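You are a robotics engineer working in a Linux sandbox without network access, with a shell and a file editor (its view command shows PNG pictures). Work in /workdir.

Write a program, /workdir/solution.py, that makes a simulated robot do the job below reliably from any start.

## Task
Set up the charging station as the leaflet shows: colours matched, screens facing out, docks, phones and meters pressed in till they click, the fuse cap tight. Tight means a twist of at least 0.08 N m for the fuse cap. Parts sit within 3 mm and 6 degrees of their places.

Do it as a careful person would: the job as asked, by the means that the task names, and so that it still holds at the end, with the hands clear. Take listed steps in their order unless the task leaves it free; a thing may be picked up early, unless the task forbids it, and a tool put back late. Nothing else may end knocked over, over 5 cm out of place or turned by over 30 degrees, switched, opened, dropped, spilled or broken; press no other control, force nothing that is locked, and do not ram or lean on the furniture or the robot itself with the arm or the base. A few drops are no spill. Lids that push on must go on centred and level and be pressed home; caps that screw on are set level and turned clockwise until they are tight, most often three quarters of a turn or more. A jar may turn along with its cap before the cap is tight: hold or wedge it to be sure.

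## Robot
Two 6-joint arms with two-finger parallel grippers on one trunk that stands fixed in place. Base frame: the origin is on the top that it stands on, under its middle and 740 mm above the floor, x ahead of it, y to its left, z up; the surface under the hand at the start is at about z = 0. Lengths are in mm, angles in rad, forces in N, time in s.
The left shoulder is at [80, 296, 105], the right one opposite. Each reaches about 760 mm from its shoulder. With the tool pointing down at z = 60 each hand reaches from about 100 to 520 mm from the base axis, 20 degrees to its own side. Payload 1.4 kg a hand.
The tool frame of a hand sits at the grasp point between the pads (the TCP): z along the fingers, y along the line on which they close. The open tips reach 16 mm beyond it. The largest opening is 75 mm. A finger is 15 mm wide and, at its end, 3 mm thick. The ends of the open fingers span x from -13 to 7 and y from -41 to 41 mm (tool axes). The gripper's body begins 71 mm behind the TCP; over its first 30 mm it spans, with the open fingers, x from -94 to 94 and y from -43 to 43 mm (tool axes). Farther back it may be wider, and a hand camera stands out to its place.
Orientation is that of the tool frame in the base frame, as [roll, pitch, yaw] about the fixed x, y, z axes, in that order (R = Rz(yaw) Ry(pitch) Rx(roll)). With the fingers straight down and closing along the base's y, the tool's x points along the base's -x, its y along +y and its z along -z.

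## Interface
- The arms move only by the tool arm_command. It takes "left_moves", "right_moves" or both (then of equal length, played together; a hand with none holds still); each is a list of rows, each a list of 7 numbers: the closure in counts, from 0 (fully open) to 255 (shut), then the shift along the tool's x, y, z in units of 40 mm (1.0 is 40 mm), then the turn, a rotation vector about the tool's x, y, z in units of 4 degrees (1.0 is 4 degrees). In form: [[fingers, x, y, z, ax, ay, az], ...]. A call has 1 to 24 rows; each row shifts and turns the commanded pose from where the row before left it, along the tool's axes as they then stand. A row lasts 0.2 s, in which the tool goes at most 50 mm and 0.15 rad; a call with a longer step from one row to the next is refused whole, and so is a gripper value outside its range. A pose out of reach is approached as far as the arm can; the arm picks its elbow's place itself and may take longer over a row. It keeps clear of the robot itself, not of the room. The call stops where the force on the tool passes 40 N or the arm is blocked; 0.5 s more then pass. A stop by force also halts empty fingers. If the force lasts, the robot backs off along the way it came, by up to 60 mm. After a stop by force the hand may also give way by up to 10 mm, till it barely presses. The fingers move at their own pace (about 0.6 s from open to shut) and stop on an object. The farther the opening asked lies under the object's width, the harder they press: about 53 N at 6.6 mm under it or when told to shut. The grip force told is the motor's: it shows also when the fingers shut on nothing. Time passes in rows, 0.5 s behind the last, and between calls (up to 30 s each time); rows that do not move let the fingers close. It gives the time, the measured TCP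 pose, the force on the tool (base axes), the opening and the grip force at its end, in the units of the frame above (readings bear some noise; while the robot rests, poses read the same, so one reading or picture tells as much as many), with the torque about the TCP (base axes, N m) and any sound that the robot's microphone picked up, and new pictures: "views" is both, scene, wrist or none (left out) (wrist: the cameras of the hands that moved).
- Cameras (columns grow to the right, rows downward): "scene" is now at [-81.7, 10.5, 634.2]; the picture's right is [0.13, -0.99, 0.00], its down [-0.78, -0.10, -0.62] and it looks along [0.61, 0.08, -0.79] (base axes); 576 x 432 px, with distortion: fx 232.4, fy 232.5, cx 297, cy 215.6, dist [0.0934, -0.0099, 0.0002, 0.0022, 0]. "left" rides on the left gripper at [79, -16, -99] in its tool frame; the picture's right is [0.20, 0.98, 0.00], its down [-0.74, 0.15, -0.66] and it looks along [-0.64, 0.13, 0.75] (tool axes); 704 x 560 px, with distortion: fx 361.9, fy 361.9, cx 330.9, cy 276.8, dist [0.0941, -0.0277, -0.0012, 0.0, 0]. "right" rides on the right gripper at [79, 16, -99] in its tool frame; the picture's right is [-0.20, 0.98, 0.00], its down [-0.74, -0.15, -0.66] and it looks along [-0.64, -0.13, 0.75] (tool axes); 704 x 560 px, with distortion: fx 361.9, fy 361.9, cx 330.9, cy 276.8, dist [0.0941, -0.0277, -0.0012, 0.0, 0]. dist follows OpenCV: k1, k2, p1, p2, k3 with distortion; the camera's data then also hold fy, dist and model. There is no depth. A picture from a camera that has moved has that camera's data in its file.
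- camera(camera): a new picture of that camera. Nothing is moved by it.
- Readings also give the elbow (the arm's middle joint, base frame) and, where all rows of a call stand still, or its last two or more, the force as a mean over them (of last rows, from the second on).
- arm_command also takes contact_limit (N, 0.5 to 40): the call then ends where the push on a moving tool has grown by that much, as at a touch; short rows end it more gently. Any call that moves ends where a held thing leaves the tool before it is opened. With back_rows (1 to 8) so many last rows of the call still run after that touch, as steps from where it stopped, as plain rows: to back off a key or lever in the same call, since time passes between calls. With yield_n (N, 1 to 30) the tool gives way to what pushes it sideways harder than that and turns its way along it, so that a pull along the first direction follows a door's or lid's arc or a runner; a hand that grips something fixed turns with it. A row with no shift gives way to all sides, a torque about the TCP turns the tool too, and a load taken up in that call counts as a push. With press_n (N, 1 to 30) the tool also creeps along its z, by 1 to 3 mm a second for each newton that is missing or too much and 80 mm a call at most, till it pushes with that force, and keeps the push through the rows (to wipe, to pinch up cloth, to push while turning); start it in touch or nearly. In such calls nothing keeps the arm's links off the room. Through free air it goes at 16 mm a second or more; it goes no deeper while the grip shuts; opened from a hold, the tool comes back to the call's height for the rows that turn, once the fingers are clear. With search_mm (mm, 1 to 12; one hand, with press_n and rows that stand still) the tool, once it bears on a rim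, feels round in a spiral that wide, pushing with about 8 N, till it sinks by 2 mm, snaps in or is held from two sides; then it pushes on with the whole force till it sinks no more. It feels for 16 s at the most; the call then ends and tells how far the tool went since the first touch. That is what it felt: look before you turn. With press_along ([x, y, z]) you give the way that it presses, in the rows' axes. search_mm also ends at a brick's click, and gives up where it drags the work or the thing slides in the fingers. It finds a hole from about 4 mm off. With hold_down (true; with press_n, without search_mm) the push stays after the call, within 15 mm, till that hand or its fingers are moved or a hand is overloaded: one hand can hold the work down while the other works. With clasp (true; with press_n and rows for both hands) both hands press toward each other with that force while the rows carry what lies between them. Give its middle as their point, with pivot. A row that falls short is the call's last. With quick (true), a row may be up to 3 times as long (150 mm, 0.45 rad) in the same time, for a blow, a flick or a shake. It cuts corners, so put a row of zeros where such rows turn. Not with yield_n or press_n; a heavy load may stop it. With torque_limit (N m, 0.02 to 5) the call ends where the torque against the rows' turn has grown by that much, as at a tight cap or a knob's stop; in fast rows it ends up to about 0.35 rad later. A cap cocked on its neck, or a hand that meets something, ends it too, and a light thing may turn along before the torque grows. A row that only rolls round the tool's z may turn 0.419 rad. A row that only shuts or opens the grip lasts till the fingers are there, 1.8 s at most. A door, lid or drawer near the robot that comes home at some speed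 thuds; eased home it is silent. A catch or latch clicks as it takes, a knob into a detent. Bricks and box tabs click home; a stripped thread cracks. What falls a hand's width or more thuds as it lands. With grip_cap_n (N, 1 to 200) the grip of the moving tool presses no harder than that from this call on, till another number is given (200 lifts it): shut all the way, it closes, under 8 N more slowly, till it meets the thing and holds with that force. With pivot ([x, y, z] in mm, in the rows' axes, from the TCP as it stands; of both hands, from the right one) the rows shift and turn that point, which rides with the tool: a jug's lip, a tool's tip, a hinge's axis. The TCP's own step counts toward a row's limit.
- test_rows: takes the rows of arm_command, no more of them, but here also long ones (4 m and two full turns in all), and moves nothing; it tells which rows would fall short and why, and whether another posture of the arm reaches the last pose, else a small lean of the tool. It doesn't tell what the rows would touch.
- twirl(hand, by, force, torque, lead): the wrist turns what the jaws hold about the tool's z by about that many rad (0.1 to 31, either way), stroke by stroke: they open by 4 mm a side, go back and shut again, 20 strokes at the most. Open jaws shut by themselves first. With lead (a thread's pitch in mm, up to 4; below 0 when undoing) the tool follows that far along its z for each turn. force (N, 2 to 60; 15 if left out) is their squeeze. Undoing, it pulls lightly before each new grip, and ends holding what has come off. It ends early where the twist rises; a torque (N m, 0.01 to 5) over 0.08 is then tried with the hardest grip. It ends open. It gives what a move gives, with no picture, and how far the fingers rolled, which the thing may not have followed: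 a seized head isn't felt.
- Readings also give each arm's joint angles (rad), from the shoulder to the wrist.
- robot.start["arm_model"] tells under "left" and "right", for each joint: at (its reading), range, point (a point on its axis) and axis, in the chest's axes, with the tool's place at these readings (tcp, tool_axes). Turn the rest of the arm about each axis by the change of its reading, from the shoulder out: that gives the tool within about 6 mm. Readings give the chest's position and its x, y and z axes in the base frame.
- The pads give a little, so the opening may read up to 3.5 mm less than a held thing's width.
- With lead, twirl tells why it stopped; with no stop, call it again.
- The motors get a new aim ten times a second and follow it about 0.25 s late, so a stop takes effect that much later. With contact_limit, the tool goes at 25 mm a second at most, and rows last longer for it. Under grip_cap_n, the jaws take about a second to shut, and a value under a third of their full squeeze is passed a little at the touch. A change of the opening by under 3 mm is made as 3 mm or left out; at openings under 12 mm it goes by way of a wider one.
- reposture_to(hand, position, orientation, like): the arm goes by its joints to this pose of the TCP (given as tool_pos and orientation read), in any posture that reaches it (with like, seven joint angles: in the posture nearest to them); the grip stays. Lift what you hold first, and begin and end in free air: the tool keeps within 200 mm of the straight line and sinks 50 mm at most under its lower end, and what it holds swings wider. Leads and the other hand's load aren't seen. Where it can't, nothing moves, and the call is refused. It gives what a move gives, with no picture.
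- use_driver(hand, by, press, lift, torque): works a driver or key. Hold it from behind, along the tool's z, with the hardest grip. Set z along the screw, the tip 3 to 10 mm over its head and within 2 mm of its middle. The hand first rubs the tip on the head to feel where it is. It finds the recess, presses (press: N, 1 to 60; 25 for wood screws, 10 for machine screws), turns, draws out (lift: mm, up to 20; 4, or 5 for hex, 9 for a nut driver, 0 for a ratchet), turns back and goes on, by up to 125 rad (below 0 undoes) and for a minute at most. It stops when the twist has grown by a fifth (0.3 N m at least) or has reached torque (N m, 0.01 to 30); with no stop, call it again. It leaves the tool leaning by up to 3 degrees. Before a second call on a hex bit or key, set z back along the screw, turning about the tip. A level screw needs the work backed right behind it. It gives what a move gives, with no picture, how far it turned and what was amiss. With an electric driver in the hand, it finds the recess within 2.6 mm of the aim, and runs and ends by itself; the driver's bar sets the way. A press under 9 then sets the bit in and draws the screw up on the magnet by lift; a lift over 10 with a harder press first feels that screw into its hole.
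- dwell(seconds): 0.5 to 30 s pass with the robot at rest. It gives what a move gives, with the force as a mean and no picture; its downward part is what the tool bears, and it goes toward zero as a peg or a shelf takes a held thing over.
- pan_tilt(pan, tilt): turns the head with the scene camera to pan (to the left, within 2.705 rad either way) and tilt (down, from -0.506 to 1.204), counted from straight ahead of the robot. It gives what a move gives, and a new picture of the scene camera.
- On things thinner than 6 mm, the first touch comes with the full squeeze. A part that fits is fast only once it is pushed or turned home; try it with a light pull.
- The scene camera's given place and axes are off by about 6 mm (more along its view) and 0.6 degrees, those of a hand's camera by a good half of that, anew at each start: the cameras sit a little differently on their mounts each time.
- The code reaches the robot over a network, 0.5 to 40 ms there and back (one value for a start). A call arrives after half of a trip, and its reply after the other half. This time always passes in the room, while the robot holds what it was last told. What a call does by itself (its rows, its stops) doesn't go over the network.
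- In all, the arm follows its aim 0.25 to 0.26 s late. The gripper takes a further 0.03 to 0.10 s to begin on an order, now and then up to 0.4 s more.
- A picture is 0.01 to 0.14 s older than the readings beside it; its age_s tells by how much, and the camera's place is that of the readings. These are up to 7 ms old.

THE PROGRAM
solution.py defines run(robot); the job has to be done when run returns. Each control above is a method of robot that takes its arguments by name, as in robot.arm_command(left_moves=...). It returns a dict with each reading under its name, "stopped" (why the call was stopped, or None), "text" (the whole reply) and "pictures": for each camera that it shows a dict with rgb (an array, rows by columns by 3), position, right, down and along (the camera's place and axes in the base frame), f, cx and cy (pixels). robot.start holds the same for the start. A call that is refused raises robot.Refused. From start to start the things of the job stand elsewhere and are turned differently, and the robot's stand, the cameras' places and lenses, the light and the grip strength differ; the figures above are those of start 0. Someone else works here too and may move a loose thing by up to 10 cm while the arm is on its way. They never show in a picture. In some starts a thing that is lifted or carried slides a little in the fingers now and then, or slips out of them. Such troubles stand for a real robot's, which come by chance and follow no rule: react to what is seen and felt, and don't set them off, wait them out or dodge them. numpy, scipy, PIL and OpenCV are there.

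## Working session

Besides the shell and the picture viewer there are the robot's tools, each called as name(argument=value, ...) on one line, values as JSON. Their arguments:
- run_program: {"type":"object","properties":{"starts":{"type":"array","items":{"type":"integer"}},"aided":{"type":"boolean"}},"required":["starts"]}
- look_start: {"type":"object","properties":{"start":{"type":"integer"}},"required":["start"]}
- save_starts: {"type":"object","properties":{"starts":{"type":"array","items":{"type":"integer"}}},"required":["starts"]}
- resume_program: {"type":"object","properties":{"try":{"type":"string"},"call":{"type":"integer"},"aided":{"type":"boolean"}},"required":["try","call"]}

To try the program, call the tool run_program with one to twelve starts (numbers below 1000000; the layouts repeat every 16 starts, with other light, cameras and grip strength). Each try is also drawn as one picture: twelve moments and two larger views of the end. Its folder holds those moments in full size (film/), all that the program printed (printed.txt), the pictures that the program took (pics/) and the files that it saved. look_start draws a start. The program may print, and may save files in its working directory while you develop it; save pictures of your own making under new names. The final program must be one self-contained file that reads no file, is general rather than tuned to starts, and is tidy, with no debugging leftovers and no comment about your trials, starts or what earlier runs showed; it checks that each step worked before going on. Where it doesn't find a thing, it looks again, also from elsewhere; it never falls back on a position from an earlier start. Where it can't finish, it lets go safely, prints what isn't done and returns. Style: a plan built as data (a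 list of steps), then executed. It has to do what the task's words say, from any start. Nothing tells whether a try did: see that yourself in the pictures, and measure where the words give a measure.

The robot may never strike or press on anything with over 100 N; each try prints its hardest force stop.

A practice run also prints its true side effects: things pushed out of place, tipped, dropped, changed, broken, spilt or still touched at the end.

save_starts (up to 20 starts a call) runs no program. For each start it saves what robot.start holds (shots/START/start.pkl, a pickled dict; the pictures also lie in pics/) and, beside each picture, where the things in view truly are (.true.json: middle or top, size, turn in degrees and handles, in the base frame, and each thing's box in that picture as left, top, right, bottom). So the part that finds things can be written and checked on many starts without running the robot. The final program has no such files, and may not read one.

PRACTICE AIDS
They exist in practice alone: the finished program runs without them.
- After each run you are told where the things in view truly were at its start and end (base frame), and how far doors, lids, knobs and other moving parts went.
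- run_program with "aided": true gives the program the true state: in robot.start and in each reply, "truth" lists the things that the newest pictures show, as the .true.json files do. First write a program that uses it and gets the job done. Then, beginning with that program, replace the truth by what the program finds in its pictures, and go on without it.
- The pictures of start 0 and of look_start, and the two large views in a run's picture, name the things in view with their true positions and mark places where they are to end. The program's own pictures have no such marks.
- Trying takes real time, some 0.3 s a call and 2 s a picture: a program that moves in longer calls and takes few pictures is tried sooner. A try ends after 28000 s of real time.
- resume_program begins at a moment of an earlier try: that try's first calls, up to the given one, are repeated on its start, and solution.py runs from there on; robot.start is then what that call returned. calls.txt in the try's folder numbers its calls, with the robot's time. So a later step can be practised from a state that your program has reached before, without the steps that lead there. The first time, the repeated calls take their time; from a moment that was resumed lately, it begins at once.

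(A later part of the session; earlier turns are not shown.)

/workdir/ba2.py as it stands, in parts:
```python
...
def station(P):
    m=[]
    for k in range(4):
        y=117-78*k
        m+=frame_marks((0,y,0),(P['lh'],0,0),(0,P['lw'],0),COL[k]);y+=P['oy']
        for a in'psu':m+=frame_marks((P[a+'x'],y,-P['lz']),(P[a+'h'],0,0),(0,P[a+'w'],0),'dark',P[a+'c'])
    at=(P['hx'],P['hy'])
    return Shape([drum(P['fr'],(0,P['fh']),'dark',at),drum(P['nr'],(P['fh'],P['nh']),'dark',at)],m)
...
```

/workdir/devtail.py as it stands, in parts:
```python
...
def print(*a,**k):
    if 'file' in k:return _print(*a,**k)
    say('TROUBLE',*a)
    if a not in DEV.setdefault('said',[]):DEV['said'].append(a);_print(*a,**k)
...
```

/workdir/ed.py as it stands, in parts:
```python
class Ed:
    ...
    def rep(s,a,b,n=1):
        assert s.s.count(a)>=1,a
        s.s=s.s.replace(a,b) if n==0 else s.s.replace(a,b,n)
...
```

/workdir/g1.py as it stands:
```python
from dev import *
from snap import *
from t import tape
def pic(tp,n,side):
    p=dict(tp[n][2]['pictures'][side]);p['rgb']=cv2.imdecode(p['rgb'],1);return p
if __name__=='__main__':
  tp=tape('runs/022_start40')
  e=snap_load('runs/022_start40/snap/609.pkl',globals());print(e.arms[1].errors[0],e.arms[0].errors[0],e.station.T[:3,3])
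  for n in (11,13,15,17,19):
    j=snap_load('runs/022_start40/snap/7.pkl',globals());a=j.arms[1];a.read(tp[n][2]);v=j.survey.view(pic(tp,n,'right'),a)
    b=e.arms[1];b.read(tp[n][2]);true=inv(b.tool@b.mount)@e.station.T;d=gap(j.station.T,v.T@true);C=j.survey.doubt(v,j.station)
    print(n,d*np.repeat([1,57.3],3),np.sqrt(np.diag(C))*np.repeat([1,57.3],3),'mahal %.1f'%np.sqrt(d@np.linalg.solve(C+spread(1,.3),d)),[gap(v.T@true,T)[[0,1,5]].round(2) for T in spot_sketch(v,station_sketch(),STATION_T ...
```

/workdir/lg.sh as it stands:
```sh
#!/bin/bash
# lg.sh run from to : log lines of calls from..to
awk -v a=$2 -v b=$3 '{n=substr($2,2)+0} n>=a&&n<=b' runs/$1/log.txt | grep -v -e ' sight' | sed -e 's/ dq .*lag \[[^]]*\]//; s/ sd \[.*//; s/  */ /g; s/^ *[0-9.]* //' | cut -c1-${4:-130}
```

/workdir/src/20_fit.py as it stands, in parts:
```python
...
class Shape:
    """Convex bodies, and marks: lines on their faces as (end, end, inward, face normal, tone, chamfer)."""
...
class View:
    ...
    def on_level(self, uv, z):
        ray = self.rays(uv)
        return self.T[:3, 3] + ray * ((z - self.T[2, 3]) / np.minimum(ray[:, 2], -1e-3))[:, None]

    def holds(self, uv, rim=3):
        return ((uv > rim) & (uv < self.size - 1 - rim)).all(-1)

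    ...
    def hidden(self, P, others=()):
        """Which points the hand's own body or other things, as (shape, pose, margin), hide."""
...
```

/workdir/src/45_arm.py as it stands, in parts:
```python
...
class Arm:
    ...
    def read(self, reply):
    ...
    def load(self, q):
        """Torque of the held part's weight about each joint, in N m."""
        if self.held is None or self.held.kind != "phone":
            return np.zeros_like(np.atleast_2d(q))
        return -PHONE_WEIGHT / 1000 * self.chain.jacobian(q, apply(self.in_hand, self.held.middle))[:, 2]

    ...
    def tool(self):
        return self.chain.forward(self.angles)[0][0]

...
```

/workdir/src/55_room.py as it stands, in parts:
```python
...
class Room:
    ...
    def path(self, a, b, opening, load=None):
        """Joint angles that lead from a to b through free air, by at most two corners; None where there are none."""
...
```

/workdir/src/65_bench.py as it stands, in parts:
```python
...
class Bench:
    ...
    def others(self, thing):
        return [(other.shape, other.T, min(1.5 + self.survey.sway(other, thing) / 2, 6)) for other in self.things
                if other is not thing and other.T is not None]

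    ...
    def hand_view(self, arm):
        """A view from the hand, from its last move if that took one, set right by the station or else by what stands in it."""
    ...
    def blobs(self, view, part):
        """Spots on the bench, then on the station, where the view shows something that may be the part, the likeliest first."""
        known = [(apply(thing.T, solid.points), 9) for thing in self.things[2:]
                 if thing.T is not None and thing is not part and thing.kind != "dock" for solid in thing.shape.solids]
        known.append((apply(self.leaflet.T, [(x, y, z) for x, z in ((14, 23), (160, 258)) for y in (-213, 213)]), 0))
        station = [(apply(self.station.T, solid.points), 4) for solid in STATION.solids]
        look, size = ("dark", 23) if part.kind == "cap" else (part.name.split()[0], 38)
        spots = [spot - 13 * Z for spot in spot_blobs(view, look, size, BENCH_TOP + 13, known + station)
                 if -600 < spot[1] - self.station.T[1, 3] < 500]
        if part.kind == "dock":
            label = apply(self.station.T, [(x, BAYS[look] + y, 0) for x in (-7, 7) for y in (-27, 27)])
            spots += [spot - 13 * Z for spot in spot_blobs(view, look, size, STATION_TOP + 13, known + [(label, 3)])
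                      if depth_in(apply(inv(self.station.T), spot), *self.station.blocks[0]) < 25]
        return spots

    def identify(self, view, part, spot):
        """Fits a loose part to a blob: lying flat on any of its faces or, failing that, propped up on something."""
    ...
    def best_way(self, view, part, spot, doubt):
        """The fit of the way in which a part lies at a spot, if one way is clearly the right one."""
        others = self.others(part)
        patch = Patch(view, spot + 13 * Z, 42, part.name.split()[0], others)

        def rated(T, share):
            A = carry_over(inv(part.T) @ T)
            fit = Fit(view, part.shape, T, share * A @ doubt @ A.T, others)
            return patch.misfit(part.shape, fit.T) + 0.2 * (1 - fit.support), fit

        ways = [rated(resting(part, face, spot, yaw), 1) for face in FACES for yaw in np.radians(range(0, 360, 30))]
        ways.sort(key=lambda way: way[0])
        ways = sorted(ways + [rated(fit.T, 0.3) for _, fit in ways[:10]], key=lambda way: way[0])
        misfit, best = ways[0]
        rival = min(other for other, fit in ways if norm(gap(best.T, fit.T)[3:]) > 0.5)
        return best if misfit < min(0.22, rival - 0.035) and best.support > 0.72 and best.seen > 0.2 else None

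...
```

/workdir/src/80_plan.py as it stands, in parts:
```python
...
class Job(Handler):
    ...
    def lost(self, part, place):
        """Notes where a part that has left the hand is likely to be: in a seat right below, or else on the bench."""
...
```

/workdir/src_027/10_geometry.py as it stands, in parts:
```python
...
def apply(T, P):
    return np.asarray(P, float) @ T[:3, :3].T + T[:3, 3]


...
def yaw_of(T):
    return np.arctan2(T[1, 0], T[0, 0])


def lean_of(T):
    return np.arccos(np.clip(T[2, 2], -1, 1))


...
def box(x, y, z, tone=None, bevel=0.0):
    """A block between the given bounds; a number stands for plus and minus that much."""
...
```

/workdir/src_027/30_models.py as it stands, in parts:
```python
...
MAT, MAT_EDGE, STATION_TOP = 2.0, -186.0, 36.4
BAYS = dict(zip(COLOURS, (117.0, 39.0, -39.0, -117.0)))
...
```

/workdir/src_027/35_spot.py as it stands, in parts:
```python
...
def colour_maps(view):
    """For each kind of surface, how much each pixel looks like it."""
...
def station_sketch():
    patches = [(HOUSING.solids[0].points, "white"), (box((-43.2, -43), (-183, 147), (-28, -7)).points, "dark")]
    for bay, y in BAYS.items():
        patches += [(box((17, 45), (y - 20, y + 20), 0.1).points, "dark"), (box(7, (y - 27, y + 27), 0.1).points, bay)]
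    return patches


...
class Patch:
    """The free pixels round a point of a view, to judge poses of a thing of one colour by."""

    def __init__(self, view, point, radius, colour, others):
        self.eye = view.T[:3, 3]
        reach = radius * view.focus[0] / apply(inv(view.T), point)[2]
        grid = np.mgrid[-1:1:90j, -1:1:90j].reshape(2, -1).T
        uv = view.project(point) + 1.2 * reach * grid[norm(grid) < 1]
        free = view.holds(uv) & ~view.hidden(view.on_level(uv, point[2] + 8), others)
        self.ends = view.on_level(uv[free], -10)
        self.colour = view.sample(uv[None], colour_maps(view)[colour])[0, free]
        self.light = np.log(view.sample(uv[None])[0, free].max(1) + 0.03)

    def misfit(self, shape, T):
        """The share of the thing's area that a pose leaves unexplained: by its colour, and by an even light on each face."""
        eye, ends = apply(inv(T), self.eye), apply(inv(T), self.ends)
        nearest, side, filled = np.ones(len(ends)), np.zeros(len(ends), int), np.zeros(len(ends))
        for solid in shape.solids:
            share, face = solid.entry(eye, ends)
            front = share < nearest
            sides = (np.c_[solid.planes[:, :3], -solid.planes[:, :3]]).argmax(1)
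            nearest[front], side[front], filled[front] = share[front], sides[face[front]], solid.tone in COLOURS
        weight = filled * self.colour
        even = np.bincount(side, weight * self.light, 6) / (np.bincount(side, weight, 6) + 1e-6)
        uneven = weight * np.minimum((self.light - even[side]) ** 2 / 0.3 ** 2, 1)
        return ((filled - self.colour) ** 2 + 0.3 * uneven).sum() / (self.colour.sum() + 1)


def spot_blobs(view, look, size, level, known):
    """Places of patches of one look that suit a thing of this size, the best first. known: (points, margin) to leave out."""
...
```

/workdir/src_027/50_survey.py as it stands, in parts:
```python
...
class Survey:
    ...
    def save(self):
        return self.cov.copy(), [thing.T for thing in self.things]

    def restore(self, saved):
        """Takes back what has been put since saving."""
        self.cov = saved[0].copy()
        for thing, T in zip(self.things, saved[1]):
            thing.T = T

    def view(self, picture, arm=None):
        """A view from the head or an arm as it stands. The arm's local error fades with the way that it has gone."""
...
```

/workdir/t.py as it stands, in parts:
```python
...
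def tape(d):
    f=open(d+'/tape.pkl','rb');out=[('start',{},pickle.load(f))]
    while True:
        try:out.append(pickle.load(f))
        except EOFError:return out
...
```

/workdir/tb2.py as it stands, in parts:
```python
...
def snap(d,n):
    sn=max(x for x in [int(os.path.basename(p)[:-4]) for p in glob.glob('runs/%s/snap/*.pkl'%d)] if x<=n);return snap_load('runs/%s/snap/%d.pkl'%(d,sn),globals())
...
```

```bash
cd /workdir && cat > /tmp/d4.py <<'E'
import sys;sys.path.insert(0,'/workdir')
from tb2 import *
def tp_get(d,ns):
    f=open('runs/%s/tape.pkl'%d,'rb');pickle.load(f);out={}
    for n in range(1,max(ns)+1):
        x=pickle.load(f)
        if n in ns:out[n]=x
    return out
if __name__=='__main__':
  d='029_start59';ns=range(270,290);tp=tp_get(d,ns);j=snap(d,270)
  j.recover
  part=j.docks['red'];print(part.T, [a.held for a in j.arms])
  for a in j.arms:
    if a.held: pl=a.tool@a.in_hand;a.held=None;j.lost(part,pl)
  ims=[]
  for m in ns:
    r=tp[m][2]
    for a in j.arms:
        if a.side not in r['pictures']:continue
        a.read(r);a.reply={**r,'pictures':{a.side:pic(tp,m,a.side)}};v=j.hand_view(a)
        print(m,a.side,v.shows_station,[s.round() for s in j.blobs(v,part)],[s.round() for s in spot_blobs(v,'red',38,STATION_TOP+13,[])])
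        ims.append(np.hstack([v.image[::-1,::-1,::-1]*255,np.dstack([colour_maps(v)['red'][::-1,::-1]*255]*3)]))
  cv2.imwrite('v/a.png',cv2.resize(np.vstack(ims[:3]).clip(0,255).astype('u1'),None,fx=.6,fy=.6))
E
python /tmp/d4.py 2>&1 | tail -20; ./lg.sh 029_start59 266 300 | head -50
```

```text
None [<dev.Thing object at 0x7f8041690c20>, None]
274 left False [array([429., 184.,  36.])] [array([428., 196.,  49.]), array([574., 437.,  49.]), array([442., 354.,  49.])]
276 left True [array([432., 192.,  36.])] [array([431., 194.,  49.]), array([500., 449.,  49.])]
278 left False [array([437., 190.,  36.])] [array([435., 196.,  49.]), array([579., -42.,  49.])]
#266 move l 0.15 err [ 0.55 -1.5 1.52] 
#266 held True 143 0.85 [ 0.06 0.29 0.66 0.34 -1.61 0.04]
#266 fit station ok 236 0.95 [-0.37 -0.47 0.82 -0.22 -0.04 0.06]
#268 move l 0.7 err [-0.52 -2.3 0.25] 
#268 held True 142 0.84 [-0.12 0.08 -0.03 0.24 0.19 0.28]
#268 fit station ok 541 0.90 [-0.86 1.02 -1.98 0.35 0.31 -0.03]
#268 miss [-12.37 -3.75 48.66 -0.53 -0.56 0.17] depth 8.5 F [-2.5 0.1 -1.1]
#270 TEXT arm_command stopped in row 6 (left hand): the held thing left the tool; the commanded pose is now the measured one ['sto
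#270 TROUBLE the red dock: the red dock slipped out of the hand
#271 fingers 51.0 50.5 0.0
#271 LOST red dock [452.62 198.17 51.09]
#272 move l 0.3 err [2.83 1.08 2.01] 
#274 move l 1.0 err [ 0.29 -0.36 1.16] 
#274 fit station ok 586 0.81 [-0.4 0.2 -0.67 0.11 0.05 -0.1 ]
#276 move l 1.0 err [ 1.01 -0.91 -0.12] 
#276 fit station ok 472 0.93 [-0.19 0.51 -0.85 0.2 0.07 -0.24]
#278 move l 1.0 err [0.17 0.43 0.55] 
#278 fit station ok 384 0.82 [-0.06 0.18 -0.52 0.01 0.01 -0.35]
#280 move l 1.0 err [-0.06 0.24 0.89] 
#281 fit station ok 314 0.98 [ 0.1 0.02 -0.55 -0.02 0.05 0.04]
#283 move l 1.0 err [-1.52 -0.11 -2.02] 
#285 move r 1.0 err [-0.3 1.84 -0.38] 
#286 fit station ok 312 0.98 [ 0.23 0.45 -1.32 -0.03 0.08 0.07]
#288 move l 1.0 err [1.63 1.77 3.46] 
#290 move r 1.0 err [-0. -3.45 2.17] 
#291 fit station ok 316 0.97 [ 0.46 -0.9 1.9 0.05 -0.03 -0.05]
#293 move r 1.0 err [ 0.96 1.97 -0.29] 
#295 move l 1.0 err [-1.45 0.39 -2.74] 
#295 fit station ok 587 0.97 [-0.28 0.49 -0.49 0.09 0.04 -0.03]
#297 move l 1.0 err [1.84 0.59 0.7 ] 
#297 fit station ok 449 0.86 [ 0.54 -0.01 0.03 0.01 -0.08 -0.3 ]
#299 move l 1.0 err [ 0.88 0.5 -0.01] 
#299 fit station ok 385 0.97 [ 0.15 0.32 -0.89 0.21 0.1 -0.02]
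```

```bash
cd /workdir && cat src/30_models.py && cat > /tmp/d5.py <<'E'
import sys;sys.path.insert(0,'/workdir');sys.path.insert(0,'/tmp')
from d4 import *
d='029_start59';ns=range(270,300);tp=tp_get(d,ns);j=snap(d,270)
part=j.docks['red']
for a in j.arms:
    if a.held: pl=a.tool@a.in_hand;a.held=None;j.lost(part,pl)
for m in ns:
    r=tp[m][2]
    for a in j.arms:
        if a.side not in r['pictures']:continue
        a.read(r);a.reply={**r,'pictures':{a.side:pic(tp,m,a.side)}};v=j.hand_view(a)
        for spot in j.blobs(v,part)[:1]:
            t0=time.time();sv=j.survey.save()
            ok=j.identify(v,part,spot);print(m,a.side,v.shows_station,spot.round(),ok,apply(part.T,part.middle).round(),'yaw %.0f lean %.0f'%(np.degrees(yaw_of(part.T)),np.degrees(lean_of(part.T))),'%.0fs'%(time.time()-t0),[(t['centre'],t['yaw'],t['tilt']) for t in r.get('truth') or [] if t['name']==part.name])
            j.survey.restore(sv)
E
python /tmp/d5.py | tail
```

```text
# ---------------------------------------------------------------- what the things look like

# A part's frame has its origin in the middle of its foot; set in place, x points away from the robot.
# The station's frame lies on its top, in the middle of the row of coloured labels.
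MAT, MAT_EDGE, STATION_TOP = 2.0, -186.0, 36.4
BAYS = dict(zip(COLOURS, (117.0, 39.0, -39.0, -117.0)))
HOLDER = (31.0, -181.0)
HOLES = {"rest": (50.62, 2.25, 25.32, 0.95), "dock": (31.0, 14.22, 20.17, 0.95), "meter": (-25.0, 2.37, 6.13, 1.3)}


def hole_marks(kind, bay):
    x, deep, wide, chamfer = HOLES[kind]
    return frame_marks((x, BAYS[bay], 0), deep * X, wide * Y, "dark", chamfer)


LABELS = Shape([], [m for bay, y in BAYS.items() for m in frame_marks((0, y, 0), 7 * X, 27 * Y, bay)])
HOUSING = Shape([slab(2, (19.2, -18.1, -17.2), 62.3, 180, 17.2, 6.2, 0.4, "any")],
                frame_marks((-43.07, -18.1, -17.4), 10.8 * Z, 165 * Y, "dark"))
FUSE_HOLDER = Shape([drum(9.85, (0, 4), "dark", HOLDER), drum(5.85, (4, 9.5), "dark", HOLDER)])
STATION = LABELS + HOUSING + FUSE_HOLDER + Shape([], [m for bay in BAYS for kind in HOLES for m in hole_marks(kind, bay)])
LEAFLET = Shape([Solid([(x + back, y, z) for x, z in ((0, 0), (160, 258)) for y in (-213, 213) for back in (0, 2)], "light")])


def dock_shape(colour):
    return Shape([box(14, 20, (0, 20.1), colour, 0.95), box((-14, -3.2), 20, (18, 26.2), colour, 0.95),
                  slab(2, (10, 0, 23.3), 1.25, 4, 3.2, 1, 0, "not " + colour)])


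def phone_shape(colour):
    return Shape([slab(0, (0, 0, 62), 29, 62, 5, 8.4, 1, colour)],
                 frame_marks((-5, 0, 62), 58 * Z, 25.75 * Y, "not " + colour, corner=6)
                 + frame_marks((-5, 0, 85.6), 8.2 * Z, 15.3 * Y, "light"))


REST = Shape([slab(0, (0, 0, 42.5), 25, 42.5, 2, 6.5, 0.5, "any")])
METER = Shape([slab(0, (0, 0, 36.85), 12, 25.25, 6.05, 2.1, 0.9, "any"), box(2.25, 6, (0, 13))],
              frame_marks((-6.05, 0, 35.87), 19.59 * Z, 9.66 * Y, "dark")
              + frame_marks((-6.05, 0, 43.24), 9.58 * Z, 8.1 * Y, "light")
              + frame_marks((0, 0, 62.1), 2.25 * X, 6.12 * Y, "dark"))
FUSE = Shape([drum(3.07, (0, 32), "any", sides=12)],
             ring_marks(3.1, 32, "any", on_top=True) + ring_marks(3.07, 26.3, "any") + ring_marks(3.07, 5.7, "any"))
CAP = Shape([Solid(np.r_[drum(10.95, (0, 18.7)).points, drum(9.6, (0, 20)).points], "dark")])

# Each rack: its half length, half width and height, and the feet of the things in it.
RACKS = {
    "phone": ((101, 40, 30), [(52 * k - 78, 0, 6) for k in range(4)]),
    "rest": ((84.3, 34.5, 26), [(44 * k - 66, 0, 6) for k in range(4)]),
    "meter": ((22, 113, 20), [(0, 96 - 48 * k, 8) for k in range(4)] + [(0, -96, 6)]),
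}


def rack_shape(kind):
    a, b, h = RACKS[kind][0]
    return Shape([slab(2, (0, 0, h / 2), a, b, h / 2, 5, 0.8, "dark")])


@functools.lru_cache
def finger_shape(opening):
    """Both fingers, from the tips to where they stop tapering, in the tool frame."""
    tip = [(6.2, 0, 13.6), (6.2, 2.7, 13.6), (-5.45, 0, 13.9), (-5.45, 2.7, 13.9)]
    knee = [(x, y, -10.2) for x in (5.35, -24.55) for y in (0, 7.4)]
    root = [(x, y, -48) for x in (5.8, -49) for y in (0, 22.4)]
    return Shape([Solid([(x, side * (y + opening / 2), z) for x, y, z in part], "dark")
                  for side in (-1, 1) for part in (tip + knee, knee + root)])


PALM = Shape([box((-94, 8), 90, (-105, -44))])
274 left False [429. 184.  36.] False [429. 184.  50.] yaw 0 lean 0 4s [([428.0, 202.0, 49.0], -99.0, 0)]
276 left True [432. 192.  36.] False [432. 192.  50.] yaw 0 lean 0 4s [([428.0, 202.0, 49.0], -99.0, 0)]
278 left False [437. 190.  36.] False [437. 190.  50.] yaw 0 lean 0 4s [([428.0, 202.0, 49.0], -99.0, 0)]
295 left True [427. 187.  36.] False [427. 187.  50.] yaw 0 lean 0 4s [([428.0, 202.0, 49.0], -99.0, 0)]
297 left False [437. 190.  36.] False [437. 190.  50.] yaw 0 lean 0 4s [([428.0, 202.0, 49.0], -99.0, 0)]
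299 left False [433. 191.  36.] False [433. 191.  50.] yaw 0 lean 0 4s [([428.0, 202.0, 49.0], -99.0, 0)]
```

View /workdir/v/a.png

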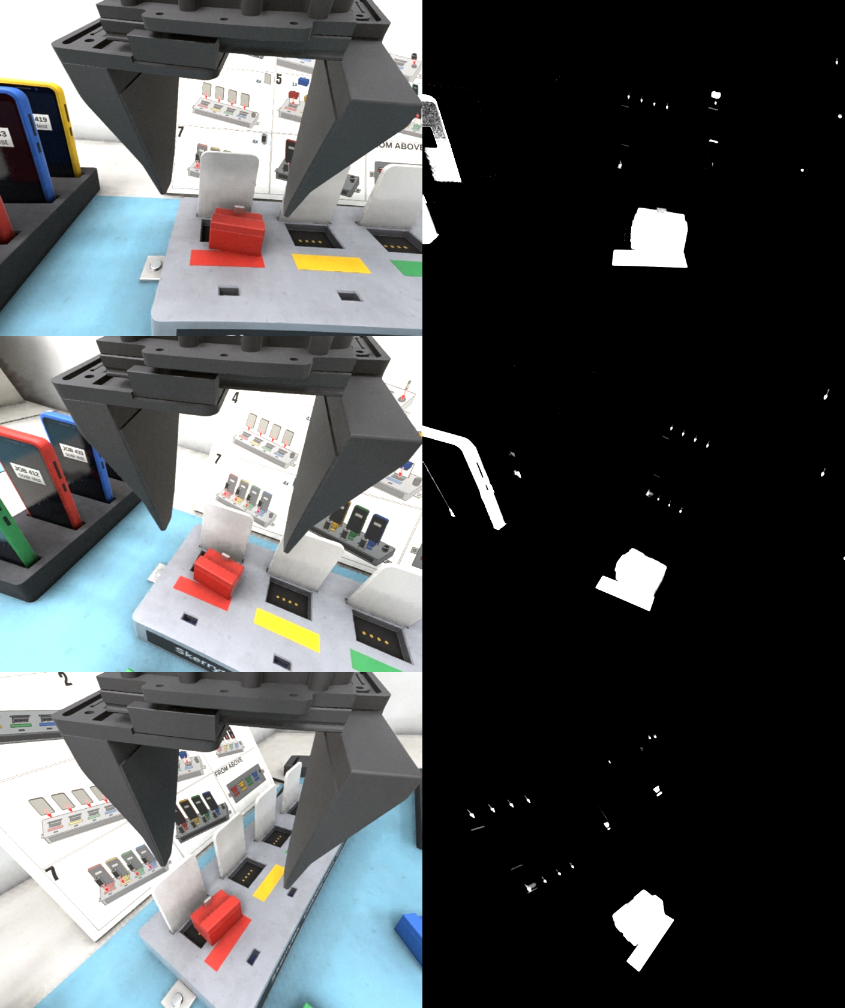

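```bash
cd /workdir && cat src/20_fit.py | sed -n 1,135p
```

```text
# ---------------------------------------------------------------- fitting shapes to pictures

# A tone is a mix of red, green and blue that rises from outside an edge to inside it. "any" takes any change.
TONES = {
    "red": (0.8, -0.5, -0.3), "yellow": (0.4, 0.4, -0.8), "green": (-0.3, 0.8, -0.5), "blue": (-0.1, -0.7, 0.8),
    "dark": (-0.33, -0.34, -0.33), "light": (0.5, 0.3, 0.2), "any": (0, 0, 0),
}
COLOURS = ("red", "yellow", "green", "blue")
TONES.update({"not " + colour: tuple(-v for v in TONES[colour]) for colour in COLOURS})


class Shape:
    """Convex bodies, and marks: lines on their faces as (end, end, inward, face normal, tone, chamfer)."""

    def __init__(self, solids, marks=()):
        self.solids, self.marks = list(solids), list(marks)

    def __add__(self, other):
        return Shape(self.solids + other.solids, self.marks + other.marks)

    def moved(self, by):
        return Shape([Solid(solid.points + by, solid.tone) for solid in self.solids],
                     [(a + by, b + by, *rest) for a, b, *rest in self.marks])

    def lines(self, eye):
        """The marks that face the eye and the outlines of the bodies."""
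        found = []
        for a, b, inward, normal, tone, chamfer in self.marks:
            sight = unit(eye - (a + b) / 2)
            if sight @ normal > 0.12:
                sunk = chamfer * ((normal - inward) if sight @ (normal + inward) < 0 else 0)
                found.append((a + sunk, b + sunk, inward, tone, -1))
        for i, solid in enumerate(self.solids):
            if solid.tone:
                facing = solid.planes[:, :3] @ eye + solid.planes[:, 3] > 0
                for a, b in solid.ends[facing[solid.sides[:, 0]] != facing[solid.sides[:, 1]]]:
                    found.append((a, b, solid.middle - a, solid.tone, i))
        return found


def frame_marks(middle, u, v, tone, chamfer=0.0, corner=0.0):
    """The four sides of a rectangle with half sides u and v on a face with normal u x v."""
    middle, u, v = (np.array(w, float) for w in (middle, u, v))
    normal = unit(np.cross(u, v))
    middle = middle - chamfer * normal
    return [(middle + s * p - q, middle + s * p + q, -s * unit(p), normal, tone, chamfer)
            for p, q in ((u, v - corner * unit(v)), (v, u - corner * unit(u))) for s in (-1, 1)]


def ring_marks(radius, z, tone, on_top=False):
    """A circle about the z axis: the rim of a drum's top, or a line round its side."""
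    turns = np.arange(9) * np.pi / 4
    P = 1.04 * radius * np.c_[np.cos(turns), np.sin(turns), 0 * turns]
    return [(a + z * Z, b + z * Z, *((-unit(a + b), Z) if on_top else (-Z, unit(a + b))), tone, 0) for a, b in zip(P, P[1:])]


class View:
    """A picture with its lens. T is the camera's pose and cov its doubt."""

    def __init__(self, picture, gains=None):
        self.focus = np.array([picture["f"], picture.get("fy", picture["f"])], float)
        self.centre = np.array([picture["cx"], picture["cy"]], float)
        self.dist = np.array(picture.get("dist", np.zeros(5)), float)
        axes = np.array([picture["right"], picture["down"], picture["along"]], float).T
        self.T = self.read = pose(picture["position"], Rotation.from_matrix(axes).as_matrix())
        self.cov = np.zeros((6, 6))
        self.blinds = []
        rgb = np.asarray(picture["rgb"], np.float32)[..., :3]
        self.size = np.array(rgb.shape[1::-1])
        self.gains = self.balance(rgb) if gains is None else gains
        rgb = cv2.GaussianBlur(rgb, (0, 0), 0.6) * self.gains.astype(np.float32)
        self.image = rgb / np.float32(np.percentile(rgb[::6, ::6].mean(2), 85))

    @staticmethod
    def balance(rgb):
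        """Gains that make the commonest bright colour grey, leaving out the bluish half of the picture."""
        px = cv2.blur(rgb, (5, 5))[::6, ::6].reshape(-1, 3) + 1
        px = np.log(px[px.mean(1) > np.percentile(px.mean(1), 45)])
        tint = px - px.mean(1, keepdims=True)
        warmth = tint[:, 0] - tint[:, 2]
        cast = np.median(tint[warmth >= np.median(warmth)], 0)
        for width in (0.15, 0.1, 0.06):
            weight = np.exp(-(norm(tint - cast) / width) ** 2) + 1e-9
            cast = weight @ tint / weight.sum()
        return np.exp(-cast)

    def lens(self, Q):
        """Pixels of points given in the camera's frame."""
        depth = np.maximum(Q[..., 2], 1e-3)
        x, y = np.clip(Q[..., 0] / depth, -1.5, 1.5), np.clip(Q[..., 1] / depth, -1.5, 1.5)
        k1, k2, p1, p2, k3 = self.dist
        r2 = x * x + y * y
        far = np.minimum(r2, 2.6)
        g = 1 + far * (k1 + far * (k2 + far * k3))
        bent = np.stack([x * g + 2 * p1 * x * y + p2 * (r2 + 2 * x * x),
                         y * g + p1 * (r2 + 2 * y * y) + 2 * p2 * x * y], -1)
        return bent * self.focus + self.centre

    def project(self, P):
        return self.lens(apply(inv(self.T), P))

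    def rays(self, uv):
        uv = np.atleast_2d(np.asarray(uv, float))
        Q = np.c_[(uv - self.centre) / self.focus, np.ones(len(uv))]
        for _ in range(10):
            Q[:, :2] += 0.85 * (uv - self.lens(Q)) / self.focus
        return Q @ self.T[:3, :3].T

    def on_level(self, uv, z):
        ray = self.rays(uv)
        return self.T[:3, 3] + ray * ((z - self.T[2, 3]) / np.minimum(ray[:, 2], -1e-3))[:, None]

    def holds(self, uv, rim=3):
        return ((uv > rim) & (uv < self.size - 1 - rim)).all(-1)

    def shows(self, thing):
        """Whether the middle of a thing lies well within the picture."""
        Q = apply(inv(self.T) @ thing.T, thing.middle)
        return Q[2] > 30 and self.holds(self.lens(Q), 25)

    def sample(self, uv, image=None):
        uv = np.asarray(uv, np.float32)
        image = self.image if image is None else image
        return cv2.remap(image, uv[..., 0], uv[..., 1], cv2.INTER_LINEAR, borderMode=cv2.BORDER_REPLICATE)

    def hidden(self, P, others=()):
        """Which points the hand's own body or other things, as (shape, pose, margin), hide."""
        eye, out = self.T[:3, 3], np.zeros(len(P), bool)
        sight = unit(P - eye)
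        for shape, T, grow in [*self.blinds, *others]:
            back = inv(T)
            local_eye, local = apply(back, eye), apply(back, P)
            for solid in shape.solids:
                offset = apply(T, solid.middle) - eye
                near = ~out & (norm(np.cross(sight, offset)) < solid.radius + 2 * grow)
```

```bash
cd /workdir && cat src/60_route.py; sed -n 1,75p src/55_room.py
```

```text
# ---------------------------------------------------------------- choosing grips

# For each kind of part: the points where it is pinched, the best tilt of the hand, and its width
# across y and across x where it may be gripped that way.
HANDLING = {
    "fuse": ([(0, 0, 30)], 25, 6.3, None), "cap": ([(0, 0, 17)], 20, 22, None),
    "rest": ([(0, 0, 68), (0, 0, 54), (0, 0, 42)], 24, 50, None), "dock": ([(-3, 0, 25), (5, 0, 24)], 32, 40, 28),
    "phone": ([(0, 0, 88), (0, 0, 100), (0, 0, 74)], 24, 58, None), "meter": ([(0, 0, 48)], 32, 24, None),
}
ROUND, LOOSE = ("fuse", "cap"), ("dock", "cap")
REGRIP, UNSEEN, TUMBLE = 2.0, 0.6, 66
BULGES = np.array([(87, 0, -108, 26), (-95, 0, -58, 2), (-89, 0, -68, 9)])


class Grip:
    """A way for one arm to hold a part: T is the tool's pose in the part's frame."""

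    def __init__(self, arm, T, width, cost, play=11):
        self.arm, self.T, self.width, self.cost = arm, T, width, cost
        self.opening = min(width + play, WIDEST)


def grips_for(part, arm):
    points, best, wide, deep = HANDLING[part.kind]
    headings = range(0, 360, 15) if part.kind in ROUND else range(0, 360, 90 if deep else 180)
    grips = []
    for heading, tilt, (k, point) in itertools.product(headings, range(0, 70, 4), enumerate(points)):
        T = pose(point, tool_axes(heading, tilt)) @ pose(-PINCH)
        width = deep if deep and heading % 180 else wide
        grips.append(Grip(arm, T, width, ((tilt - best) / 25) ** 2 + (0.8 if deep else 0.1) * k + 0.3 * (width != wide)))
    return grips


def side_grips(part, arm, up, ahead, leans, offset, play=11):
    """Grips on a part that lies with its axis up on top, leaning toward its axis ahead. offset: the pinch from its middle."""
    axis = np.cross(ahead, up)
    grips = []
    for lean, across in itertools.product(leans, (axis, -axis)):
        along = -rot(axis, -np.radians(lean)) @ up
        T = pose(part.middle + offset, np.c_[np.cross(across, along), across, along]) @ pose(-PINCH)
        cost = ((lean - np.mean(leans)) / 40) ** 2 + norm(offset) / 10
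        grips.append(Grip(arm, T, np.ptp(part.corners @ axis), cost, play))
    return grips


def tumbling_grips(part, arm, up, ahead):
    return side_grips(part, arm, up, ahead, range(-15, 48, 3), 5 * up + 4 * ahead)


def narrow_grips(part, arm, up):
    """Grips of all sorts, hardly opened, to get a part out of a tight spot."""
    return [grip for ahead in np.eye(3)[abs(up) < 0.5] for high, aside in itertools.product((5, 11), (-8, 0, 8))
            for grip in side_grips(part, arm, up, ahead, range(-40, 41, 8), high * up + aside * ahead, 7)]


def has_fallen(part):
    return lean_of(part.T) > np.pi / 4


def foot_in_sight(grip):
    """Whether the hand's camera sees the foot of a part that is held this way, and what lies just under it."""
    Q = apply(inv(grip.arm.mount) @ inv(grip.T), (0, 0, -8))
    return -Q[1] / Q[2] < 0.68


class Router:
    """Finds the grips, and places for a change of grip, by which a part gets from where it is into a seat."""

    def __init__(self, part, grips, goals, rooms, setbacks):
        self.part, self.grips, self.goals, self.rooms, self.setbacks = part, grips, goals, rooms, setbacks
        self.poses = np.array([grip.T for grip in grips])
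        self.owned = {arm: np.array([grip.arm is arm for grip in grips]) for arm in rooms}

    def reach_costs(self, T, seat):
        """For each grip on the part at T: a cost that grows near the ends of the arm's reach and near poses that failed."""
        cost, placed = np.full(len(self.grips), np.inf), T @ self.poses
        lowest = (placed[:, 2, :3] @ BULGES[:, :3].T + placed[:, 2, 3:] - BULGES[:, 3]).min(1)
        for arm, own in self.owned.items():
            these = own & (lowest > MAT + 4)
            if not these.any():
                continue
            tools, raised = placed[these], placed[these]
            raised[:, 2, 3] += seat.depth + 15
            margin = arm.solve(np.r_[tools, raised])[1].reshape(2, -1).min(0)
            cost[these] = np.where(margin > (0.04 if seat.base or seat is self.part.seat else 0.08), np.exp(-margin.clip(0) / 0.12), np.inf)
            for failed in self.setbacks[arm]:
                apart = norm(tools[:, :3, 3] - failed[:3, 3]) / 40 + norm((tools - failed)[:, :3, :3].reshape(-1, 9)) / 0.7
                cost[these] += 3 * np.exp(-apart ** 2)
        return cost

    def crowding(self, T, seat, usable):
        """For each usable grip on the part at T: a cost that grows as the open hand nears other things or they block its view."""
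        cost = np.full(len(self.grips), np.inf)
        for arm, opening in {(grip.arm, grip.opening) for grip in self.grips}:
            these = usable & np.array([grip.arm is arm and grip.opening == opening for grip in self.grips])
            if these.any():
                room, tools = self.rooms[arm], T @ self.poses[these]
                clear = room.clearance(arm.solve(tools)[0], opening, without=[self.part])
                sight = np.c_[np.linspace(arm.mount[:3, 3], 16 * Z, 13)[2:-2], np.zeros(9)]
                blind = room.distance(tools, sight, [self.part], 1.0) < 0
                cost[these] = np.where(clear > 1.0, 1.5 * np.exp(-clear / 4) + 1.5 * blind, np.inf)
        if seat.base and seat is not self.part.seat:
            cost += [(seat.base.kind == "rack") + (0 if foot_in_sight(grip) else 2.5) for grip in self.grips]
        return cost

    def open_to(self, T, seat, grip):
        """Whether the hand gets to and from the part at T, both empty and loaded."""
        room = self.rooms[grip.arm].with_thing(self.part, T)
        return bool(room.way_out(T @ grip.T, grip.opening)
                    and room.way_out(T @ grip.T, grip.width, (self.part, inv(grip.T)), seat.depth + 5))

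    def route(self, stages, hops):
        """The cost and the legs (grip, seat) of the cheapest way into one of the goal seats."""
        seats = [self.part.seat, *self.goals, *stages]
        poses = [self.part.T] + [seat.T for seat in seats[1:]]
        costs = np.array([self.reach_costs(T, seat) + UNSEEN for T, seat in zip(poses, seats)])
        own = np.array([grip.cost for grip in self.grips])
        looked, opened = set(), set()
        for _ in range(900):
            cost, legs = self.cheapest(costs, own, len(self.goals), hops)
            if not np.isfinite(cost):
                break
            visits = [(at, g) for g, *ends in legs for at in ends]
            fresh = [at for at, _ in visits if at not in looked]
            if fresh:
                costs[fresh[0]] += self.crowding(poses[fresh[0]], seats[fresh[0]], np.isfinite(costs[fresh[0]])) - UNSEEN
                looked.add(fresh[0])
                continue
            for at, g in visits:
                if (at, g) not in opened and not self.open_to(poses[at], seats[at], self.grips[g]):
                    costs[at, g] = np.inf
                    break
                opened.add((at, g))
            else:
                return cost + REGRIP * (hops - 1), [(self.grips[g], seats[end]) for g, _, end in legs]
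        return np.inf, []

    @staticmethod
    def cheapest(costs, own, goals, hops):
        """The cost and the legs (grip, from, to) of the cheapest way from place 0 to one of the places 1 to goals."""
        so_far, history = np.r_[0, np.full(len(costs) - 1, np.inf)], []
        for _ in range(hops):
            picks = so_far[:, None] + costs + own
            puts = picks.min(0) + costs
            history.append((picks.argmin(0), puts.argmin(1)))
            so_far = puts.min(1)
            at, best = 1 + so_far[1:1 + goals].argmin(), so_far[1:1 + goals].min()
            so_far[:1 + goals] = np.inf
        legs = []
        for origins, grips in history[::-1]:
            legs.insert(0, (grips[at], origins[grips[at]], at))
            at = legs[0][1]
        return best, legs

# ---------------------------------------------------------------- things, seats and free space

FREE, BENCH_TOP = 14.0, 1.2
FACES = [np.eye(3), *(rot(axis, way * np.pi / 2) for axis in (Y, X) for way in (-1, 1)), rot(Y, np.pi)]


def block(x, y, z, T=np.eye(4)):
    """A box between the given bounds, as the pose of its middle and its half sizes."""
    low, high = np.array([x, y, z], float).T
    return T @ pose((low + high) / 2), (high - low) / 2


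def depth_in(P, T, half):
    """How far points lie outside a box (below 0: inside)."""
    d = abs((P - T[:3, 3].astype(P.dtype)) @ T[:3, :3].astype(P.dtype)) - half.astype(P.dtype)
    out = np.maximum(d, 0)
    return np.sqrt(np.einsum("...k,...k", out, out)) + np.minimum(np.maximum(np.maximum(d[..., 0], d[..., 1]), d[..., 2]), 0)


def skin(T, half, spacing, radius=0.0):
    """Balls (x, y, z, radius) over the surface of a box."""
    grid = np.array(list(itertools.product(*[np.linspace(-1, 1, int(2 * h / spacing) + 2) for h in half])))
    P = apply(T, grid[abs(grid).max(1) == 1] * half)
    return np.c_[P, np.full(len(P), radius)]


@functools.lru_cache
def hand_balls(side, opening):
    """Groups of balls that cover a hand: each finger, the body and the camera."""
    finger = []
    for z in np.arange(16, -60, -4.5):
        far = np.interp(-z, (-16, 10, 25, 37, 45, 52, 58), (-7, -25, -39, -52, -67, -84, -95))
        thick, spare = np.interp(-z, (-16, 10, 48, 60), (3, 7.5, 19, 21)), np.interp(-z, (0, 60), (0, 2))
        finger += [(x, thick + opening / 2, z, spare) for x in np.linspace(far, 7, int((7 - far) / 7) + 2)]
        finger += [(far, y + opening / 2, z, spare) for y in np.arange(0, thick - 1, 5)] + [(7, opening / 2, z, 0)]
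    body = skin(*block((-89, 3), (-38, 38), (-100, -68)), 13, 9)
    camera = np.array([87, -16 if side == "left" else 16, -108, 26.0])
    stalk = np.linspace((-20, 0, -130, 15), camera - (0, 0, 0, 11), 7)
    motor = [(-44, 0, z, 42) for z in (-115, -140, -166)]
    return [np.array(finger), np.array(finger) * (1, -1, 1, 1), body, np.r_[[camera], stalk, motor]]


@functools.lru_cache
def guard_balls(side, opening):
    """The balls round a hand that the robot itself keeps off the arm's own foot and upper arm."""
    finger = [(0, 2, 10, 17), (0, 2, -15, 17), (0, 10, -50, 24), (-40, 10, -50, 24), (-85, 10, -55, 24)]
    body = [(87, -16 if side == "left" else 16, -103, 29), (35, 0, -116, 20), (-44, 0, -140, 26)]
    return np.array([(x, s * (y + opening / 2), z, r) for x, y, z, r in finger for s in (-1, 1)]
                    + [(x, y, -84, 14) for x in (-80, -44, -8) for y in (-30, 30)] + body)


def off_line(P, a, b):
    """How far points lie from the stretch between a and b."""
    share = np.clip(((P - a) * (b - a)).sum(-1) / norm(b - a) ** 2, 0, 1)
    return norm(P - a - share[..., None] * (b - a))


class Thing:
    """Anything on the bench. T is its pose (None while unknown), seat what it stands in and trail where it was picked up."""

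    def __init__(self, name, kind, shape):
        self.name, self.kind, self.shape = name, kind, shape
        self.T = self.seat = None
        self.trail = []
        self.blocks = [block(*np.c_[solid.points.min(0), solid.points.max(0)]) for solid in shape.solids]
        if kind == "leaflet":
            self.blocks = [block((-3, 60), (-218, 218), (0, 306), pose(R=rot(Y, np.radians(31.8))))]
        self.corners = np.concatenate([solid.points for solid in shape.solids])
        self.middle = (self.corners.min(0) + self.corners.max(0)) / 2
        self.radius = norm(self.corners - self.middle).max()
        self.balls = np.concatenate([skin(T, half, self.radius / 8 + 2) for T, half in self.blocks])
        self.roughness = spread(0.1, 0.06) if kind == "station" else spread(0.3, np.degrees(0.3 / self.radius))
```

```bash
cd /workdir && cat > /tmp/e.py <<'E'
import sys;sys.path.insert(0,'/workdir')
from ed import Ed
with Ed('30_models.py') as e:
    e.rep('''LABELS = Shape(''','''def label(bay):
    return box(7, (BAYS[bay] - 27, BAYS[bay] + 27), 0.1)


LABELS = Shape(''')
with Ed('35_spot.py') as e:
    e.rep('(box(7, (y - 27, y + 27), 0.1).points, bay)','(label(bay).points, bay)')
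    e.rep('''    """The free pixels round a point of a view, to judge poses of a thing of one colour by."""

    def __init__(self, view, point, radius, colour, others):''','''    """The pixels round a point of a view, to judge poses of a thing of one colour by.

    Left out are those where other things stand in front, and those where things of the same colour lie behind.
    """

    def __init__(self, view, point, radius, colour, others, alike):''')
    e.rep('''        free = view.holds(uv) & ~view.hidden(view.on_level(uv, point[2] + 8), others)
        self.ends = view.on_level(uv[free], -10)
''','''        ends = view.on_level(uv, -10)
        free = view.holds(uv) & ~view.hidden(view.on_level(uv, point[2] + 8), others) & ~view.hidden(ends, alike)
        self.ends = ends[free]
''')
with Ed('65_bench.py') as e:
    e.rep('''            label = apply(self.station.T, [(x, BAYS[look] + y, 0) for x in (-7, 7) for y in (-27, 27)])
            spots += [spot - 13 * Z for spot in spot_blobs(view, look, size, STATION_TOP + 13, known + [(label, 3)])
''','''            known.append((apply(self.station.T, label(look).points), 3))
            spots += [spot - 13 * Z for spot in spot_blobs(view, look, size, STATION_TOP + 13, known)
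''')
    e.rep('''        others = self.others(part)
        patch = Patch(view, spot + 13 * Z, 42, part.name.split()[0], others)
''','''        others, bay = self.others(part), part.name.split()[0]
        alike = [(Shape([label(bay)]), self.station.T, 1.5), (self.phones[bay].shape, self.phones[bay].T, 1.5)]
        patch = Patch(view, spot + 13 * Z, 42, bay, others, [thing for thing in alike if thing[1] is not None])
''')
E
python /tmp/e.py && python build.py && python /tmp/d5.py | tail; sed -n 135,142p src/20_fit.py
```

```text
2420 lines
274 left False [429. 184.  36.] False [429. 184.  50.] yaw 0 lean 0 4s [([428.0, 202.0, 49.0], -99.0, 0)]
276 left True [432. 192.  36.] False [432. 192.  50.] yaw 0 lean 0 4s [([428.0, 202.0, 49.0], -99.0, 0)]
278 left False [437. 190.  36.] False [437. 190.  50.] yaw 0 lean 0 4s [([428.0, 202.0, 49.0], -99.0, 0)]
295 left True [427. 187.  36.] False [427. 187.  50.] yaw 0 lean 0 4s [([428.0, 202.0, 49.0], -99.0, 0)]
297 left False [437. 190.  36.] False [437. 190.  50.] yaw 0 lean 0 4s [([428.0, 202.0, 49.0], -99.0, 0)]
299 left False [433. 191.  36.] False [433. 191.  50.] yaw 0 lean 0 4s [([428.0, 202.0, 49.0], -99.0, 0)]
                near = ~out & (norm(np.cross(sight, offset)) < solid.radius + 2 * grow)
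                if near.any():
                    out[near] = solid.hides(local_eye, local[near], grow)
        return out


class Edges:
    """Points on the lines of a shape that a view should show, and how they move with the shape's pose."""
```

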